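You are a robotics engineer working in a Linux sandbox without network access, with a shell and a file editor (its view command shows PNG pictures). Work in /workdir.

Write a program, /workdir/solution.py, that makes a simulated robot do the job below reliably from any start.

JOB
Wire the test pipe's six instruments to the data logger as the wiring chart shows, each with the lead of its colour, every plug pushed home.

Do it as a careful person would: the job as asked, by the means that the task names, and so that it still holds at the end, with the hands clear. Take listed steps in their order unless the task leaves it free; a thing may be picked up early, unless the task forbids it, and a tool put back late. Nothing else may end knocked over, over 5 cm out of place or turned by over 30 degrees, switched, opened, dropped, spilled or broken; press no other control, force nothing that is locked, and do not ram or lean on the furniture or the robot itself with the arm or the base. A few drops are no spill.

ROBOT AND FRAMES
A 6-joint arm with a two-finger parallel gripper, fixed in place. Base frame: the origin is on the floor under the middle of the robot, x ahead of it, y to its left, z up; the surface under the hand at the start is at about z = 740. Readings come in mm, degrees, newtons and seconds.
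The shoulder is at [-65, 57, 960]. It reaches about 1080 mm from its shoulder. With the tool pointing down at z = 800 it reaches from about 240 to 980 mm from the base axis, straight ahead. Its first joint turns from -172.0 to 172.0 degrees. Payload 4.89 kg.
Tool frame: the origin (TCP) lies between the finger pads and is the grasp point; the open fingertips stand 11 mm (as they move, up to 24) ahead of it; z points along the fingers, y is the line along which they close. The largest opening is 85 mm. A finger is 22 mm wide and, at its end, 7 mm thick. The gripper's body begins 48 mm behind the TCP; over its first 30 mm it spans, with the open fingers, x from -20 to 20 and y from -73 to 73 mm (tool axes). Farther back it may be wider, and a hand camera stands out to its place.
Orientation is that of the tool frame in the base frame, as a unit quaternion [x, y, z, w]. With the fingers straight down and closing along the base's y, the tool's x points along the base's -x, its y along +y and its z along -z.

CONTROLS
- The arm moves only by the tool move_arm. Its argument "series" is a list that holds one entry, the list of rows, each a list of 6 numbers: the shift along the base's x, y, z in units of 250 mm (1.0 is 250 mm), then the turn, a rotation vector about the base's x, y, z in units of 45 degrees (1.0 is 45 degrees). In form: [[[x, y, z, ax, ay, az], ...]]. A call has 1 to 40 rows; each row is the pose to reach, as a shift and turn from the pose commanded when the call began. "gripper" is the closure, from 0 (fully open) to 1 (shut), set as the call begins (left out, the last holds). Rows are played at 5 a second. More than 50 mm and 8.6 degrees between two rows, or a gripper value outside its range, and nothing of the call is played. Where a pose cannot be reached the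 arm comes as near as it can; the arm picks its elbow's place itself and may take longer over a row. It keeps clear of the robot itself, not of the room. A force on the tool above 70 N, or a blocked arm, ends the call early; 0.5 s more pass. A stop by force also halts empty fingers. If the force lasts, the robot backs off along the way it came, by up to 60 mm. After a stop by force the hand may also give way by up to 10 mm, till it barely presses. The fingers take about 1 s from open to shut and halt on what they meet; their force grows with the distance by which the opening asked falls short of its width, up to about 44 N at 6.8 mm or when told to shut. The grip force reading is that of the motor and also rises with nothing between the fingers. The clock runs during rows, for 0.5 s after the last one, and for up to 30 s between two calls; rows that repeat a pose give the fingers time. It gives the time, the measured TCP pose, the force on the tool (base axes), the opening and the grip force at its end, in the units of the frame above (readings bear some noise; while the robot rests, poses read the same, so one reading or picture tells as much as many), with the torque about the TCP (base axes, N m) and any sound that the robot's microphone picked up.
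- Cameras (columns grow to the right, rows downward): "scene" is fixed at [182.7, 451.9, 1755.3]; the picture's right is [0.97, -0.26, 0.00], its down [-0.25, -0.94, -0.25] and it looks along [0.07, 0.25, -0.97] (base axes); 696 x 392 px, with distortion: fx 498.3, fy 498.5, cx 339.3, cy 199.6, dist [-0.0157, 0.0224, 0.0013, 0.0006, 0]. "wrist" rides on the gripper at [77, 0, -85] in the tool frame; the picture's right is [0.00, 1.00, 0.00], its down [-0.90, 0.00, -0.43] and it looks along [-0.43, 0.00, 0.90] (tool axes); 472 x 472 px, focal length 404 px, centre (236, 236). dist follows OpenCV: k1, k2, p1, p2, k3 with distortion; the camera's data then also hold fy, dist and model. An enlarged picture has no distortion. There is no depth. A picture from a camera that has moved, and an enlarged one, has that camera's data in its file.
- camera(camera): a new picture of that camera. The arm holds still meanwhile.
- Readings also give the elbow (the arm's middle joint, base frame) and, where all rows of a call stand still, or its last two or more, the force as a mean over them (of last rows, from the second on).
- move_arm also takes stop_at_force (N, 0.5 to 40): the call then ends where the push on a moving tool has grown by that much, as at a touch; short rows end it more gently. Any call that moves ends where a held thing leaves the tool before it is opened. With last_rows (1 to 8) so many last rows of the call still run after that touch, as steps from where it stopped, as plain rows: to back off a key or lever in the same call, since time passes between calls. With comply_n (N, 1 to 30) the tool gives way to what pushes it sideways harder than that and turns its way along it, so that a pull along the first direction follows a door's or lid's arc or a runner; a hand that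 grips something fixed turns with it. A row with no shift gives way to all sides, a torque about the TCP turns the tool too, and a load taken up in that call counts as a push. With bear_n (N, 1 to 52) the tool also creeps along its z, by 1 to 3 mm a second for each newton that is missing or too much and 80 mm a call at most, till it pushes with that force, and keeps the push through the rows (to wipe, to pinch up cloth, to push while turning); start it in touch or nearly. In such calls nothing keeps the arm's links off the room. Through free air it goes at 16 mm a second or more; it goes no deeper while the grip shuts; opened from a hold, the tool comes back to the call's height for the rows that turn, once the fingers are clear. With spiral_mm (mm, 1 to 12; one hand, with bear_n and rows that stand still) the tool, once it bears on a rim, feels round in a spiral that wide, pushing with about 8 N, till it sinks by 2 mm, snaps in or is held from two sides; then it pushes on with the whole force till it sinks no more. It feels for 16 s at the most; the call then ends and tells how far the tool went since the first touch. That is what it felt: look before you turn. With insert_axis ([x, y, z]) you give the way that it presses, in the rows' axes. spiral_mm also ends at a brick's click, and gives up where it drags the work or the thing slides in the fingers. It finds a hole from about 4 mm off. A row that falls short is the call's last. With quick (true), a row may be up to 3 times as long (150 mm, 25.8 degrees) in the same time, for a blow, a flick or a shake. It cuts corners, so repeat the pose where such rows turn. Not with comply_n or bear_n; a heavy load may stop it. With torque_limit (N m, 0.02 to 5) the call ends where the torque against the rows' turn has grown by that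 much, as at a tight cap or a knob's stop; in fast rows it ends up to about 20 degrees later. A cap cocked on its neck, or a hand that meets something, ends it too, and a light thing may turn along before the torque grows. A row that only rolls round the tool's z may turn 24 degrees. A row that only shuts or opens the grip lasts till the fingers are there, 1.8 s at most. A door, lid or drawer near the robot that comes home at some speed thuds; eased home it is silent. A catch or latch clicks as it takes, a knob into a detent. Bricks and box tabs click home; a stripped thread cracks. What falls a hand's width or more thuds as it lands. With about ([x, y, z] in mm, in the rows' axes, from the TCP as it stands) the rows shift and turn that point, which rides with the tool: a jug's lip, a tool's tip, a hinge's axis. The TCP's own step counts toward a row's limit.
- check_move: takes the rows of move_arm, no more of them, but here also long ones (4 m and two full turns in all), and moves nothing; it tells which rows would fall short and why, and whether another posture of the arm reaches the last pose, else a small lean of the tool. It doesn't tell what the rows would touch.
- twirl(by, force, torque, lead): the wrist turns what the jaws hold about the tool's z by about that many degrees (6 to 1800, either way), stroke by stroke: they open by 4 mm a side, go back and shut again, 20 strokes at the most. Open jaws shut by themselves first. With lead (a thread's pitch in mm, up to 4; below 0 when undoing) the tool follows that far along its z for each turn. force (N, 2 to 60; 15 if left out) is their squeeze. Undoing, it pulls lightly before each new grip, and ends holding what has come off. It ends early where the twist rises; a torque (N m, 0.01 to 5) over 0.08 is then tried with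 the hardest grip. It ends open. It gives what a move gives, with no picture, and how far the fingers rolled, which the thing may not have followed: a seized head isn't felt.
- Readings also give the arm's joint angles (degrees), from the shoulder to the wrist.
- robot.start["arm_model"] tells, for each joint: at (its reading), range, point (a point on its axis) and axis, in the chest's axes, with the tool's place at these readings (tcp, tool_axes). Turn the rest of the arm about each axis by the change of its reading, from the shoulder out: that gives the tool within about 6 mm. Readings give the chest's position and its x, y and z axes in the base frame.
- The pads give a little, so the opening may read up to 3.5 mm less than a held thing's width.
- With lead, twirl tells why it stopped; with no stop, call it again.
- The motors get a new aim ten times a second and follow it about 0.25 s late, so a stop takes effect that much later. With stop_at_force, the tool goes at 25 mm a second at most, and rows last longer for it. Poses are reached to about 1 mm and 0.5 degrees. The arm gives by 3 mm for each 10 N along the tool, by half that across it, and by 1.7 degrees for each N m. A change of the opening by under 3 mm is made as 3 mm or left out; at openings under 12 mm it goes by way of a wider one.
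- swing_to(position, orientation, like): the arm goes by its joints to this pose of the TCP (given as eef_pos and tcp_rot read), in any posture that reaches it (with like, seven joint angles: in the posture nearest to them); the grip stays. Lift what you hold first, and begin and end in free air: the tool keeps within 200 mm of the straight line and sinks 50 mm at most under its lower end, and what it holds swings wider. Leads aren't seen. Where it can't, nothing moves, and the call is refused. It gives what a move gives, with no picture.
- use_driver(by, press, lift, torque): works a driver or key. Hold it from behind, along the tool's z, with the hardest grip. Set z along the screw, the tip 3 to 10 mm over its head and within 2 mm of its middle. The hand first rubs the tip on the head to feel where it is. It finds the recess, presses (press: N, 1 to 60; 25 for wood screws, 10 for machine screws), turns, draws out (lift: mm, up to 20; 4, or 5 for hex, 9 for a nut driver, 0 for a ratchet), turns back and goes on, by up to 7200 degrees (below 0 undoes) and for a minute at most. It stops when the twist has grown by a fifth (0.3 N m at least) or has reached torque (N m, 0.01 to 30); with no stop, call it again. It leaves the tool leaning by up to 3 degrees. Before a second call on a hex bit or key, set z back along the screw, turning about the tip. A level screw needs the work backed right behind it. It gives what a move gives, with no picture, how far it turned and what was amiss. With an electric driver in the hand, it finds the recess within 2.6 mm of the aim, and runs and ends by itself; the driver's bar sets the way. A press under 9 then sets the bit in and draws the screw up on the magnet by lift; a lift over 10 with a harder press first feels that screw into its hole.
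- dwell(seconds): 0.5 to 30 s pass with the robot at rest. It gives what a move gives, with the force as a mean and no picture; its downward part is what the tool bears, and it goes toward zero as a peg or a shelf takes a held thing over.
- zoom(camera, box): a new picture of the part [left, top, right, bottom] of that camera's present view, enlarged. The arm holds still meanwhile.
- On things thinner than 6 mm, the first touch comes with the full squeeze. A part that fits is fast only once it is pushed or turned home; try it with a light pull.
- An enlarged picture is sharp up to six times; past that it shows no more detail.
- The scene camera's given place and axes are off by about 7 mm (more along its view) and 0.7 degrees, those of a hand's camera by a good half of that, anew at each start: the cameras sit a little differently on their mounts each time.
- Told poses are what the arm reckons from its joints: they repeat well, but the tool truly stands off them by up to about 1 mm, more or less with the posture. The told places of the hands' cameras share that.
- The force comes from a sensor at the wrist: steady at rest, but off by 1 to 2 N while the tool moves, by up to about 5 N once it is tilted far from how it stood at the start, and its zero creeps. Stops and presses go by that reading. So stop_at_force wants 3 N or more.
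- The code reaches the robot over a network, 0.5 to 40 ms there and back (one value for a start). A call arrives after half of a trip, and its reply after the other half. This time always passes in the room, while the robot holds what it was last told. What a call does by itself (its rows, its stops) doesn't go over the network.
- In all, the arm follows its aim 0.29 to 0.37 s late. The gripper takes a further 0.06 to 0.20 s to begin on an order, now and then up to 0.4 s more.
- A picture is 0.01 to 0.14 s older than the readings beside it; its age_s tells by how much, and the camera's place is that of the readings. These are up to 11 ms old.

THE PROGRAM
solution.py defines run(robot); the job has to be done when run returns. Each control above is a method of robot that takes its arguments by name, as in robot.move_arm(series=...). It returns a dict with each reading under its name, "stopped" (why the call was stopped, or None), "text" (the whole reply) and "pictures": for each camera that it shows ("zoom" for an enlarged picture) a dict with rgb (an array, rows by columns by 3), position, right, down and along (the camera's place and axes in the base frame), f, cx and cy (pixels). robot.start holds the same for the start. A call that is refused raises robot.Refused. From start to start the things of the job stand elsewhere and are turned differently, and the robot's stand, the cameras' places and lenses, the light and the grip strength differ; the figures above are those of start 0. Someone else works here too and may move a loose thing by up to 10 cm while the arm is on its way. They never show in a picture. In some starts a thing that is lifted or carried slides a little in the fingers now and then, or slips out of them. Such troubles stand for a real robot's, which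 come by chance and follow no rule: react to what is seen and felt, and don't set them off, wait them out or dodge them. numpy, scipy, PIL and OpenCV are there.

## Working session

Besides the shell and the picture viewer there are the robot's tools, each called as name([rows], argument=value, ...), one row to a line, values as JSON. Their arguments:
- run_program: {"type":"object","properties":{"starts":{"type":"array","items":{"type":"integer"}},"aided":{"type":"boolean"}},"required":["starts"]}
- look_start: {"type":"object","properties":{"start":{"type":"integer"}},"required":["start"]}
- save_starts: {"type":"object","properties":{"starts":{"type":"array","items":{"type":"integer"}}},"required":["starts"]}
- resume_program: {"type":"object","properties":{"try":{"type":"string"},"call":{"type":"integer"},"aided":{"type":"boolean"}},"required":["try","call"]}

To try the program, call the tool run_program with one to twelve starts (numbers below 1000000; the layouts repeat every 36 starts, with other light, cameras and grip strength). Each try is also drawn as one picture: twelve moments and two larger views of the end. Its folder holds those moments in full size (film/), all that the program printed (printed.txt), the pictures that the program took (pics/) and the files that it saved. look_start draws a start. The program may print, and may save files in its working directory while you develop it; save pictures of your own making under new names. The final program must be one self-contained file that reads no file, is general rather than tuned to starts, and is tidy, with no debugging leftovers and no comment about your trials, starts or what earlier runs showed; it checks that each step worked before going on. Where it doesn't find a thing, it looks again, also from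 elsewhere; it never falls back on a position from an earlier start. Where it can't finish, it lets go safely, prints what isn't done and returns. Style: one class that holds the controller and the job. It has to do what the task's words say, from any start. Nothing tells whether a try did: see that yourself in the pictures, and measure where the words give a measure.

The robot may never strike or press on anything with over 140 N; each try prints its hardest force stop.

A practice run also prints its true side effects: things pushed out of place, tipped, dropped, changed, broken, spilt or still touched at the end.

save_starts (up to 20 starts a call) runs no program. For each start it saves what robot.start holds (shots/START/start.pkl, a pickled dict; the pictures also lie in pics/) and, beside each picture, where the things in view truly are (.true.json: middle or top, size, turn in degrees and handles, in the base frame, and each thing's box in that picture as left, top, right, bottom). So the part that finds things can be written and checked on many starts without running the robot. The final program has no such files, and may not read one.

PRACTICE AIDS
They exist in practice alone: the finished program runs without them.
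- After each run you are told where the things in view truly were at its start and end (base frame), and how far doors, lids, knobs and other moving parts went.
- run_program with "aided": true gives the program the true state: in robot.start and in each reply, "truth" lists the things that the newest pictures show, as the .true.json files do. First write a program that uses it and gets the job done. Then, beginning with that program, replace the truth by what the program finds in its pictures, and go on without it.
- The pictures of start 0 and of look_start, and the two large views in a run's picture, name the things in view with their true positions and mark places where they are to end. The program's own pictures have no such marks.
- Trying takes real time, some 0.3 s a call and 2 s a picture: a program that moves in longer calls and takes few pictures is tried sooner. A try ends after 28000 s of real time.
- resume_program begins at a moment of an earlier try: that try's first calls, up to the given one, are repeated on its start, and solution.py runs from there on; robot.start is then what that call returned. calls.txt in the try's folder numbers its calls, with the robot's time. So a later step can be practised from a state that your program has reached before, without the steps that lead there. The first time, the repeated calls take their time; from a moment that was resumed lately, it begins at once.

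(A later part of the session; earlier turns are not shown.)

```bash
cd /workdir && ls && cat build.sh && cat p0_head.py p1_motion.py
```

```text
base.py
build.sh
callof.sh
dbg.py
mont.py
old
p0_head.py
p1_motion.py
p2_bench.py
p3_see.py
p4_chart.py
p5_plan.py
p6_act.py
pics
resume.txt
run_collect.py
run_main.py
run_probe.py
run_resume.py
run_slide.py
runs
shots
show.py
solution.py
start0
summ.py
t_bright.py
t_census.py
t_chart.py
t_chart2.py
t_col.py
t_exp.py
t_held.py
t_hook.py
t_hue.py
t_lead.py
t_mate.py
t_near.py
t_plan.py
t_plug.py
t_rig.py
t_rig2.py
t_seat.py
t_st.py
tmp
top.py
util.py
#!/bin/bash
cd /workdir
cat p0_head.py p1_motion.py p2_bench.py p3_see.py p4_chart.py p5_plan.py p6_act.py dbg.py ${1:-run_main.py} > solution.py
python -m pyflakes solution.py 2>/dev/null || python -c "import solution"
"""Wires the test pipe's six instruments to the data logger, as the wiring chart shows.

Lengths are in mm, angles in degrees, forces in N. The bench frame has its origin on the table under the middle of
the logger's socket face: x to the right along the pipe, y into the sockets, z up. A plug's frame has its origin in
the middle of its body: x toward the pin, y across, z up.
"""
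from collections import Counter, namedtuple
from itertools import product

import cv2
import numpy as np
from scipy import ndimage
from scipy.optimize import isotonic_regression, least_squares, linear_sum_assignment
from scipy.spatial.transform import Rotation

Kind = namedtuple("Kind", "width pin hole round")
Socket = namedtuple("Socket", "name place kind light")
Plug = namedtuple("Plug", "colour pos rot score")
Grip = namedtuple("Grip", "pos rot opening cost")

BARREL = Kind(width=13.0, pin=9.5, hole=(3.2, 3.2), round=True)
JACK = Kind(width=13.0, pin=14.0, hole=(2.2, 2.2), round=True)
USB = Kind(width=15.0, pin=13.0, hole=(6.4, 4.4), round=False)

SOCKETS = (
    Socket("inlet pressure", (-300, 16, 48.8), BARREL, True),
    Socket("inlet temperature", (-240, 16, 48.8), JACK, True),
    Socket("reference meter", (-180, 16, 48.8), USB, False),
    Socket("port 1", (-100, 0, 35.8), BARREL, False),
    Socket("port 2", (-60, 0, 35.8), JACK, False),
    Socket("port 3", (-20, 0, 35.8), USB, False),
    Socket("port 4", (20, 0, 35.8), USB, False),
    Socket("port 5", (60, 0, 35.8), BARREL, False),
    Socket("port 6", (100, 0, 35.8), JACK, False),
    Socket("test meter", (180, 16, 48.8), USB, False),
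    Socket("outlet pressure", (240, 16, 48.8), BARREL, True),
    Socket("outlet temperature", (300, 16, 48.8), JACK, True),
)
INSTRUMENTS, PORTS = SOCKETS[:3] + SOCKETS[9:], SOCKETS[3:9]
HUES = {"red": 359, "orange": 24, "yellow": 47, "green": 135, "blue": 224}
COLOURS = (*HUES, "white")

TABLE_Z, LOGGER_WIDTH = 740.0, 250.0
BODY_LENGTH, BODY_HEIGHT, BODY_ROUNDING = 28.0, 13.0, 2.0
SLEEVE_LENGTH, SLEEVE_RADII = 10.0, (4.4, 2.8)
CORD_LENGTH, CORD_WIDTH, CORD_STEP = 345.0, 4.0, 6.0
FULL_OPENING, FINGER_REACH, FINGER_WIDTH = 85.0, 24.4, 22.0
FINGER_THICKNESS = (0, 7, 14, 70), (9, 13, 14, 59)
WRIST_BEHIND_TCP, WRIST_ASIDE, WRIST_REACH, WRIST_ROLL = 242.0, 133.0, 795.0, 166.0
WRIST_HEIGHTS, WRIST_CLEARANCES = (60, 160, 270), (300, 345, 430)
CARRY_HEIGHT, HOVER_HEIGHT = 62.0, 78.0
SEATING_PUSH, HARDEST_PUSH = 17.0, 36.0
WIRED_LEADS_END, SPARE_LEADS_END, SPARE_LEADS_SIDE, LEAD_SPACING = -188.0, -411.0, 320.0, 115.0
SPREAD, ROUNDS = 130.0, 60
BLEED = 0.4
LYING_FLAT, LYING_ANYHOW = (4, 4, 0.05, 0.1, 0.1, 10), (4, 4, 4, 8, 8, 10)
HELD_AS_TAKEN, HELD_ANYHOW = (1.5, 0.5, 0.2, 0.3, 0.3, 1), (4, 0.5, 3, 0.3, 12, 1)
IN_SOCKET = (4, 1, 0.3, 0.5, 1, 3)
HELD_PLUG_BOX = (126, 200, 346, 420)
UP = np.array([0.0, 0.0, 1.0])


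class Trouble(Exception):
    """A step did not work out."""


class Wiring:
    """The arm's controller and the wiring job."""

    def __init__(self, robot):
        self.robot = robot
        self.reading = robot.start
        self.pos, self.rot = self.measured()
        self.opening = FULL_OPENING
        self.sounds = ""
        self.arm_base = np.add(robot.start["chest position"], robot.start["arm_model"]["point"][0])
        self.mount = np.zeros(6)
        self.origin, self.axes = np.array([0.0, 0.0, TABLE_Z]), np.eye(3)
        self.gains = np.ones(3, np.float32)
        self.plan = {}
        self.seated = {}
        self.loose = []
        self.overview = []
        self.setbacks, self.drawings = Counter(), Counter()
        self.tried = []
        self.twisted = set()

    # ---------------------------------------------------------------- geometry

    @staticmethod
    def turn(axis, degrees):
        return Rotation.from_rotvec(np.radians(degrees) * np.asarray(axis, float)).as_matrix()

    def to_base(self, points):
        return self.origin + np.asarray(points, float) @ self.axes.T

    def to_bench(self, points):
        return (np.asarray(points, float) - self.origin) @ self.axes

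    def set_bench(self, x, y, z, heading):
        self.origin, self.axes = np.array([x, y, z], float), self.turn(UP, heading - 90)

    def attitude(self, yaw=0.0, pitch=0.0):
        """Tool orientation: yaw to the left of facing the sockets, fingers pitched forward from straight down."""
        fingers_down = np.array([[0.0, -1, 0], [-1, 0, 0], [0, 0, -1]])
        return self.axes @ self.turn(UP, yaw) @ self.turn([1, 0, 0], pitch) @ fingers_down

    def stretch(self, pos, rot):
        """How far the arm is from fully stretched at this tool pose (below 0: out of comfortable reach)."""
        wrist = pos - WRIST_BEHIND_TCP * rot[:, 2] - self.arm_base
        outward = np.sqrt(max(wrist[0] ** 2 + wrist[1] ** 2 - WRIST_ASIDE ** 2, 0.0))
        lean = np.arctan2(rot[:2, 2] @ wrist[:2] / np.linalg.norm(wrist[:2]), -rot[2, 2])
        return WRIST_REACH - np.hypot(outward - 100 * np.cos(lean), wrist[2] - 100 * np.sin(lean))

    def yaw_of(self, direction):
        x, y, _ = direction @ self.axes
        return np.degrees(np.arctan2(-x, y))

    def shoulder_yaw(self, pos, rot):
        outward = pos - WRIST_BEHIND_TCP * rot[:, 2] - self.arm_base
        return self.yaw_of(outward) - np.degrees(np.arcsin(min(WRIST_ASIDE / np.hypot(*outward[:2]), 1)))

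    def tool_yaw(self, pos, rot):
        """The tool's yaw, counted the way round in which the arm's last joint gets there."""
        shoulder = self.shoulder_yaw(pos, rot)
        return shoulder + (self.yaw_of(-rot[:, 0]) - shoulder + 180) % 360 - 180

    def allowed(self, pos, rot):
        """This orientation, turned as far as needed to keep the arm's last joint off its ends."""
        roll = self.tool_yaw(pos, rot) - self.shoulder_yaw(pos, rot)
        return self.turn(UP, np.clip(roll, -WRIST_ROLL, WRIST_ROLL) - roll) @ rot

    def within_reach(self, pos, rot):
        """The nearest pose to this one at which the arm is neither stretched, folded nor twisted too far."""
        pos, wrist = np.array(pos, float), pos - WRIST_BEHIND_TCP * rot[:, 2] - self.arm_base
        distance = np.hypot(*wrist[:2])
        outward = wrist * [1, 1, 0] / distance
        pos += outward * max(np.interp(wrist[2], WRIST_HEIGHTS, WRIST_CLEARANCES) - distance, 0)
        while self.stretch(pos, rot) < 0:
            pos -= 4 * outward
        return pos, self.allowed(pos, rot)

    # ---------------------------------------------------------------- motion

    def note(self, reading):
        self.reading = reading
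        self.sounds += str(reading.get("heard") or "")
        if reading["stopped"] or reading.get("heard") not in (None, "snap"): self.log("  call:", str(reading["stopped"])[:50], reading.get("heard"), self.force().round(1))  #DBG

    def measured(self):
        return np.array(self.reading["eef_pos"], float), Rotation.from_quat(self.reading["tcp_rot"]).as_matrix()

    def force(self):
        return np.array(self.reading.get("mean force", self.reading["contact_force"]), float)

    def follow(self, poses, step=45.0, hold=0, opening=None, **options):
        """Takes the tool through these poses in straight lines; returns why it stopped early, or None."""
        rows, pos, rot = [], self.pos, self.rot
        for to_pos, to_rot in poses:
            spin = self.tool_yaw(to_pos, to_rot) - self.tool_yaw(pos, rot)
            tilt = Rotation.from_matrix(self.turn(UP, -spin) @ to_rot @ rot.T).as_rotvec(degrees=True)
            count = int(np.ceil(max(np.linalg.norm(to_pos - pos) / step, (abs(spin) + np.linalg.norm(tilt)) / 8, 1)))
            rows += [(pos + (to_pos - pos) * share, self.turn(UP, spin * share) @ self.turn(tilt, share) @ rot)
                     for share in np.arange(1, count + 1) / count]
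            pos, rot = to_pos, to_rot
        rows += rows[-1:] * hold
        if opening is not None:
            self.opening = float(np.clip(opening, 0, FULL_OPENING))
            options["gripper"] = 1 - self.opening / FULL_OPENING
        for first in range(0, len(rows), 21):
            part = rows[first:first + 21]
            series = [[*((p - self.pos) / 250).tolist(),
                       *(Rotation.from_matrix(r @ self.rot.T).as_rotvec(degrees=True) / 45).tolist()] for p, r in part]
            self.note(self.robot.move_arm(series=[series], **options))
            pos, rot = self.measured()
            if self.reading["stopped"]:
                self.pos, self.rot = pos, rot
                return self.reading["stopped"]
            self.pos, self.rot = np.array(part[-1][0], float), part[-1][1]
            if np.linalg.norm(pos - self.pos) > 8 and np.linalg.norm(self.force()) < 5:
                self.log("  resync", (pos - self.pos).round(1), [l for l in self.reading["text"].split("\n") if "short" in l])  #DBG
                aim = self.pos
                self.settle()
                if np.linalg.norm(self.pos - aim) > 8:
                    return "it fell short"
        return None

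    def settle(self):
        """Waits till the arm rests in free air, and counts further moves from where it then stands."""
        for _ in range(5):
            before = self.measured()[0]
            self.note(self.robot.dwell(seconds=0.5))
            if np.linalg.norm(self.measured()[0] - before) < 0.5:
                break
        self.pos, self.rot = self.measured()

    def move(self, pos=None, rot=None, **options):
        return self.follow([(self.pos if pos is None else np.asarray(pos, float),
                             self.rot if rot is None else rot)], **options)

    def travel(self, pos, rot, height, **options):
        """Goes to a pose with the TCP at least this high over the table while it crosses."""
        level = self.origin[2] + height
        start, end = self.pos.copy(), np.array(pos, float)
        start[2], end[2] = max(start[2], level), max(end[2], level)
        poses = [(start, self.rot)] if start[2] > self.pos[2] + 1 else []
        poses.append((end, rot))
        if end[2] > pos[2] + 1:
            poses.append((np.array(pos, float), rot))
        stopped = self.follow(poses, **options)
        if stopped:
            self.withdraw()
            raise Trouble(f"the arm was held up ({stopped})")

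    def withdraw(self):
        """Raises the hand and takes the arm back to the posture that it began in."""
        start = self.robot.start
        self.move(np.r_[self.pos[:2], max(self.pos[2], TABLE_Z + 220)])
        try:
            self.note(self.robot.swing_to(position=list(start["eef_pos"]), orientation=list(start["tcp_rot"]),
                                          like=list(start["joint angles"])))
        except self.robot.Refused as refusal:
            print(f"the arm stays where it is: {refusal}")
        self.settle()

    def look_from(self, place, yaw=0.0, pitch=0.0, opening=FULL_OPENING):
        self.travel(*self.within_reach(self.to_base(place), self.attitude(yaw, pitch)), 115, opening=opening)
        self.settle()
        return self.picture()

    # ---------------------------------------------------------------- pictures

    @staticmethod
    def view_of(picture):
        axes = np.array([picture[key] for key in ("right", "down", "along")], float).T
        return {"rgb": picture["rgb"].astype(np.float32), "pos": np.array(picture["position"], float), "axes": axes,
                "f": np.array([picture["f"], picture.get("fy", picture["f"])]),
                "centre": np.array([picture["cx"], picture["cy"]]), "dist": picture.get("dist")}

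    @staticmethod
    def remounted(view, mount):
        return {**view, "pos": view["pos"] + view["axes"] @ mount[:3],
                "axes": view["axes"] @ Rotation.from_rotvec(mount[3:], degrees=True).as_matrix()}

    def picture(self, box=None):
        """A view of the hand's camera, enlarged to the box if there is one, with the mount's error taken out."""
        if box is None:
            picture = self.robot.camera(camera="wrist")["pictures"]["wrist"]
        else:
            picture = self.robot.zoom(camera="wrist", box=[int(v) for v in box])["pictures"]["zoom"]
        view = {**self.remounted(self.view_of(picture), self.mount), "told": self.view_of(picture),
                "tool": self.measured(), "opening": self.reading["grip_width"]}
        self.keep(view)  #DBG
        return view

    @staticmethod
    def project(view, points):
        local = (np.asarray(points, float) - view["pos"]) @ view["axes"]
        xy = local[..., :2] / np.maximum(local[..., 2:], 1.0)
        if view["dist"] is not None:
            r2 = np.minimum((xy ** 2).sum(-1, keepdims=True), 2.0)
            xy = xy * (1 + view["dist"][0] * r2 + view["dist"][1] * r2 ** 2)
        return xy * view["f"] + view["centre"] - 0.5

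    def sample(self, view, image, points, outside=np.nan):
        uv = self.project(view, points).astype(np.float32)
        return cv2.remap(image, uv[..., 0], uv[..., 1], cv2.INTER_LINEAR, borderValue=(outside,) * 3)

    def unhidden(self, view):
        """1 where the picture shows the room, 0 where it may show the fingers."""
        mask = np.ones(view["rgb"].shape[:2], np.float32)
        if "tool" in view:
            pos, rot = view["tool"]
            half = view["opening"] / 2
            tip = FINGER_REACH + 2 - 12.5 * (view["opening"] / FULL_OPENING) ** 3
            for side in (-1, 1):
                corners = [(x, side * y, z) for x in (-13, 13) for y, z in
                           ((half - 1.5, tip), (half + 10, tip), (half + 32, tip - 38), (half - 1.5, tip - 45),
                            (max(half - 14, 0), tip - 70), (half + 50, tip - 70))]
                outline = self.project(view, pos + np.array(corners) @ rot.T)
                cv2.fillConvexPoly(mask, cv2.convexHull(outline.round().astype(np.int32)), 0)
        return mask
```

```bash
cd /workdir && cat p5_plan.py
```

```text
    # ---------------------------------------------------------------- surveying the table

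    def open_sockets(self, colour):
        return [socket for socket in self.plan[colour] if socket not in self.seated]

    def plugs_of(self, colour):
        return [plug for plug in self.loose if plug.colour == colour]

    def other_plugs(self, plug):
        every = self.loose + [self.seated_plug(socket) for socket in self.seated]
        return [other for other in every if other.colour != plug.colour or not self.overlap(plug, other)]

    @staticmethod
    def overlap(plug, other):
        along, across, up = np.abs((other.pos - plug.pos) @ plug.rot)
        return along < 24 and across < 9 and up < 20

    @staticmethod
    def other_colours(colour):
        return tuple(other for other in COLOURS if other != colour)

    def loose_plugs(self, views, colour):
        wanted, found, kept = len(self.open_sockets(colour)), [], []
        for view in views if wanted else []:
            for plug in self.find_plugs(view, colour):
                fit = self.fit_plug([view], plug, LYING_FLAT)
                found.append(fit._replace(score=(plug.score + fit.score) / 2))
        for plug in sorted(found, key=lambda plug: -plug.score):
            if plug.score > 0.6 and not any(self.overlap(plug, other) for other in kept):
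                kept.append(plug)
        return kept[:wanted]

    def survey(self):
        """Looks over the table, farther afield where a plug is missing, and notes the loose plugs."""
        side = 1 if self.to_bench(self.pos)[0] < 0 else -1
        self.overview = []
        for places in (((-260, -223), (0, -223), (260, -223)), ((390, -110), (130, -110), (-130, -110), (-390, -110))):
            self.overview += [self.look_from((side * x, y, 368), 0, -15) for x, y in places]
            self.loose = [plug for colour in self.plan for plug in self.loose_plugs(self.overview, colour)]
            if len(self.loose) + len(self.seated) == len(SOCKETS):
                break

    def seen(self, views, colours, points, without=None):
        """How surely each point shows one of these colours, taken from the view that looks most steeply on it."""
        shape = np.shape(points)[:-1]
        points = np.reshape(points, (1, -1, 3))
        values, slants = [], []
        for view in views:
            key = (colours, None if without is None else without.pos.tobytes())
            if key not in view:
                image = np.max([self.colours(view)[colour] for colour in colours], 0)
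                if without is not None:
                    image[self.plug_mask(view, without, 1.5)] = 0
                view[key] = np.where(self.unhidden(view) > 0, image, np.nan).astype(np.float32)
            values.append(self.sample(view, view[key], points)[0])
            ray = points[0] - view["pos"]
            slants.append(np.where(np.isnan(values[-1]), np.inf, np.hypot(*ray[:, :2].T) / np.abs(ray[:, 2])))
        return np.nan_to_num(np.take_along_axis(np.array(values), np.argmin(slants, 0)[None], 0)).reshape(shape)

    def trace(self, plug):
        """Follows the lead from the middle of a plug; returns points along it, and how far it turns to the left."""
        point = plug.pos - plug.rot[:, 0] * (BODY_LENGTH / 2 + SLEEVE_LENGTH)
        heading, floor = np.arctan2(-plug.rot[1, 0], -plug.rot[0, 0]), self.origin[2] + CORD_WIDTH / 2
        kink, bend = (a.reshape(-1, 1) for a in np.meshgrid(np.linspace(-0.5, 0.5, 11), np.linspace(-0.06, 0.06, 9)))
        points, headings, ahead = [point], [heading], np.arange(1, 13) * CORD_STEP / 3
        shown = 1
        while len(points) * CORD_STEP < CORD_LENGTH and len(points) < shown + 20:
            angles = heading + kink + bend * ahead
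            arcs = point + np.cumsum(CORD_STEP / 3 * np.stack([np.cos(angles), np.sin(angles), 0 * angles], -1), 1)
            sag = np.exp(-(((len(points) - 1) * CORD_STEP + ahead) / 70) ** 2)
            arcs[..., 2] = floor + (points[0][2] - floor) * sag
            own = self.seen(self.overview, (plug.colour,), arcs)
            scores = np.maximum(own, 0.5 * self.seen(self.overview, self.other_colours(plug.colour), arcs)).mean(1)
            best = (scores - 0.25 * np.abs(kink[:, 0]) - 1.5 * np.abs(bend[:, 0])).argmax()
            if scores[best] < 0.15:
                break
            point, heading = arcs[best, 2], angles[best, 2]
            points.append(point)
            headings.append(heading)
            shown = len(points) if own[best, :3].mean() > 0.4 else shown
        body = [plug.pos - k * CORD_STEP * plug.rot[:, 0] for k in range(4)]
        return np.array(body + points[:shown]), headings[shown - 1] - headings[0]

    def buried(self, colour):
        """How much other leads weigh on this one: about 1 for each that crosses over it, more near a plug."""
        weights = []
        for plug in self.plugs_of(colour):
            path = self.trace(plug)[0][:34]
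            points = np.linspace(path[:-1], path[1:], 5)
            over = self.seen(self.overview, self.other_colours(colour), points) - self.seen(self.overview, (colour,), points)
            covered = np.minimum((over > 0.3).sum(0), 3) / 3
            weights += [2 - spot.start / 20 for spot, in ndimage.find_objects(ndimage.label(covered > 0.5)[0])]
        return sum(weights)

    def crowding(self, plug, place, ahead):
        """How bad a spot this is for the plug to lie on, pointing this way."""
        frame = np.array([ahead, np.cross(UP, ahead), UP]).T
        patch = np.r_[place[:2], self.origin[2] + 3] + self.grid(np.arange(-24, 33, 3.0), np.arange(-24, 25, 3.0)) @ frame.T
        x, y, _ = self.to_bench(place)
        astray = max(y + 75, 0) / 25 + max(-300 - y, 0) / 25 + max(abs(x) - 340, 0) / 25
        neighbours = sum(max(40 - np.linalg.norm(other.pos - place), 0) / 25 for other in self.other_plugs(plug))
        return (8 * self.seen(self.overview, self.other_colours(plug.colour), patch).mean() + astray + neighbours
                + max(abs(self.yaw_of(ahead)) - 90, 0) / 200)

    def slack(self, colour, point, length):
        """How much of this length of cord is to spare between a point and the lead's seated plug, if it has one."""
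        ends = [self.to_base(socket.place) - self.axes[:, 1] * (BODY_LENGTH + SLEEVE_LENGTH)
                for socket in self.plan[colour] if socket in self.seated]
        return min([length - np.linalg.norm(end - point) for end in ends], default=np.inf)

    # ---------------------------------------------------------------- choosing what to take, and how

    def collides(self, pos, rot, opening, plug):
        """Whether the hand, coming down to this pose, would meet the rig or a plug other than this one."""
        hand = [(x * (12.5 if up < 36 else 22), side * (opening / 2 + share * np.interp(up, *FINGER_THICKNESS)),
                 FINGER_REACH - up)
                for x, side, share, up in product(np.linspace(-1, 1, 5), (-1, 1), (-0.1, 0.5, 1), range(0, 72, 7))]
        camera = [(x, y, z) for x in (35, 60, 85, 105) for y in (-25, 25) for z in (-65, -115)]
        points = pos + np.array(hand + camera) @ rot.T
        x, y, z = self.to_bench(points).T
        hit = (np.abs(x) < 345) & (y > np.where(np.abs(x) < 146, -1, 15)) & (z < 76)
        for other in self.other_plugs(plug):
            along, across, up = ((points - other.pos) @ other.rot).T
            kind = self.kind(other.colour)
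            radius = np.where(np.abs(along) < BODY_LENGTH / 2 + 0.5, kind.width / 2, max(kind.hole[0], 3.5))
            hit |= (along > -26) & (along < BODY_LENGTH / 2 + kind.pin) & (np.abs(across) < radius) & (up < 8)
        return hit.any()

    def grip_on(self, views, plug, point, yaw, pitch, width):
        """A grip round a plug's body or its cord at a point; the cost tells how much is in the fingers' way."""
        square, flat = self.attitude(yaw, pitch), self.axes @ self.turn(UP, yaw + 90)
        rot = self.allowed(point, square)
        opening = max(width + 8, 16) + BODY_LENGTH * abs(rot[:, 1] @ flat[:, 0])
        along, thin = np.linspace(-13, 13, 14), width <= CORD_WIDTH
        beside = np.array([self.grid(along, side * np.linspace(width / 2 + 2.5, opening / 2 + 8, 6), -2) for side in (-1, 1)])
        beside = self.seen(views, self.other_colours(plug.colour) if thin else COLOURS, point + beside @ flat.T, plug)
        over = self.grid(along, np.linspace(-0.3, 0.3, 4) * width, width / 2)
        over = self.seen(views, self.other_colours(plug.colour), point + over @ flat.T)
        clutter = beside.mean(1).max()
        if thin:
            clutter += self.seen(views, (plug.colour,), point + self.grid(along, (-16, -12, -8, 8, 12, 16)) @ flat.T).mean()
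        clearance = -1.0 if thin else max(4.6 if clutter > 0.03 else 1.5, point[2] - self.origin[2] - 5.5)
        tip = np.r_[point[:2], self.origin[2] + clearance + FINGER_WIDTH / 2 * abs(np.sin(np.radians(pitch)))]
        pos = tip - FINGER_REACH * rot[:, 2]
        if self.stretch(pos, rot) < 0 or self.collides(pos, rot, opening, plug):
            return Grip(pos, rot, opening, np.inf)
        repeats = sum(np.linalg.norm(point - before) < 12 for before in self.tried)
        return Grip(pos, rot, opening, clutter * (12 if thin else 1.5) + 12 * max(over.mean() - 0.02, 0) + 0.4 * repeats)

    def pitch_for(self, socket):
        """The least forward lean of the fingers with which the arm reaches a socket."""
        for pitch in range(6, 26, 2):
            rot = self.attitude(0, pitch)
            if self.stretch(self.to_base(socket.place) - 20 * rot[:, 2], rot) > 0:
                break
        return pitch

    def plugging_grip(self, views, plug, socket):
        """The best grip from which the plug can go straight into the socket."""
        least, yaw, width = self.pitch_for(socket), self.yaw_of(plug.rot[:, 0]), self.kind(plug.colour).width
        tilt = np.degrees(np.arcsin(plug.rot[2, 0]))
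        grips = []
        for extra, back, aside in product((0, 6, 12), (1.5, 4.5, 7.5), (0, -2.3, 2.3)):
            pitch = np.clip(least + extra + tilt, -5, 28)
            grip = self.grip_on(views, plug, plug.pos + plug.rot @ (-back, aside, 0), yaw, pitch, width)
            grips.append(grip._replace(cost=grip.cost + 0.01 * (back + extra) + 0.05 * abs(aside) + (abs(tilt) > 14)))
        return min(grips, key=lambda grip: grip.cost)

    def socket_for(self, plug):
        """The socket for a loose plug, so that its lead ends up without a loop."""
        sockets = self.open_sockets(plug.colour)
        if len(sockets) == 1:
            return sockets[0]
        _, turning = self.trace(plug)
        if abs(turning) < 1.5:
            mate = [other for other in self.plugs_of(plug.colour) if other is not plug]
            turning = (mate[0].pos - plug.pos) @ self.axes[:, 0] if mate else turning
        return sockets[0] if turning > 0 else sockets[1]

    def choose(self):
        """The next colour, plug and socket: a started lead first, then one that lies on top and will cover no plug.

        A lead's first plug is the one whose way to its socket spreads the lead out instead of folding it over.
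        """
        options = []
        for colour, (left, right) in self.plan.items():
            plugs, wanted = self.plugs_of(colour), self.open_sockets(colour)
            order = 0.7 * self.setbacks[colour]
            if len(wanted) == 2:
                covers = sum(left.place[0] < x < right.place[0] and y > WIRED_LEADS_END for x, y, _ in
                             (self.to_bench(plug.pos) for plug in self.loose if plug.colour != colour))
                order += 4 + 0.3 * covers + self.buried(colour)
            if wanted and not plugs:
                options.append((order + 2.5, len(options), colour, None, wanted[0]))
            for plug in plugs:
                socket = self.socket_for(plug)
                spread = min([(socket.place[0] - self.to_bench(mate.pos)[0]) * (1 if socket is right else -1)
                              for mate in plugs if mate is not plug] + [SPREAD])
                cost = min(self.plugging_grip(self.overview, plug, socket).cost, 1.0) + 3 * max(0.85 - plug.score, 0)
                options.append((order + cost + min(1 - spread / SPREAD, 2), len(options), colour, plug, socket))
        self.log("options", " ".join(f"{p.colour[0]}({self.to_bench(p.pos)[0]:.0f},{self.to_bench(p.pos)[1]:.0f},{self.yaw_of(p.rot[:,0]):.0f}|{p.score:.2f})>{s.place[0]}:{c:.2f}" if p else f"{k}?:{c:.2f}" for c, _, k, p, s in sorted(options)))  #DBG
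        return min(options)[2:]
```

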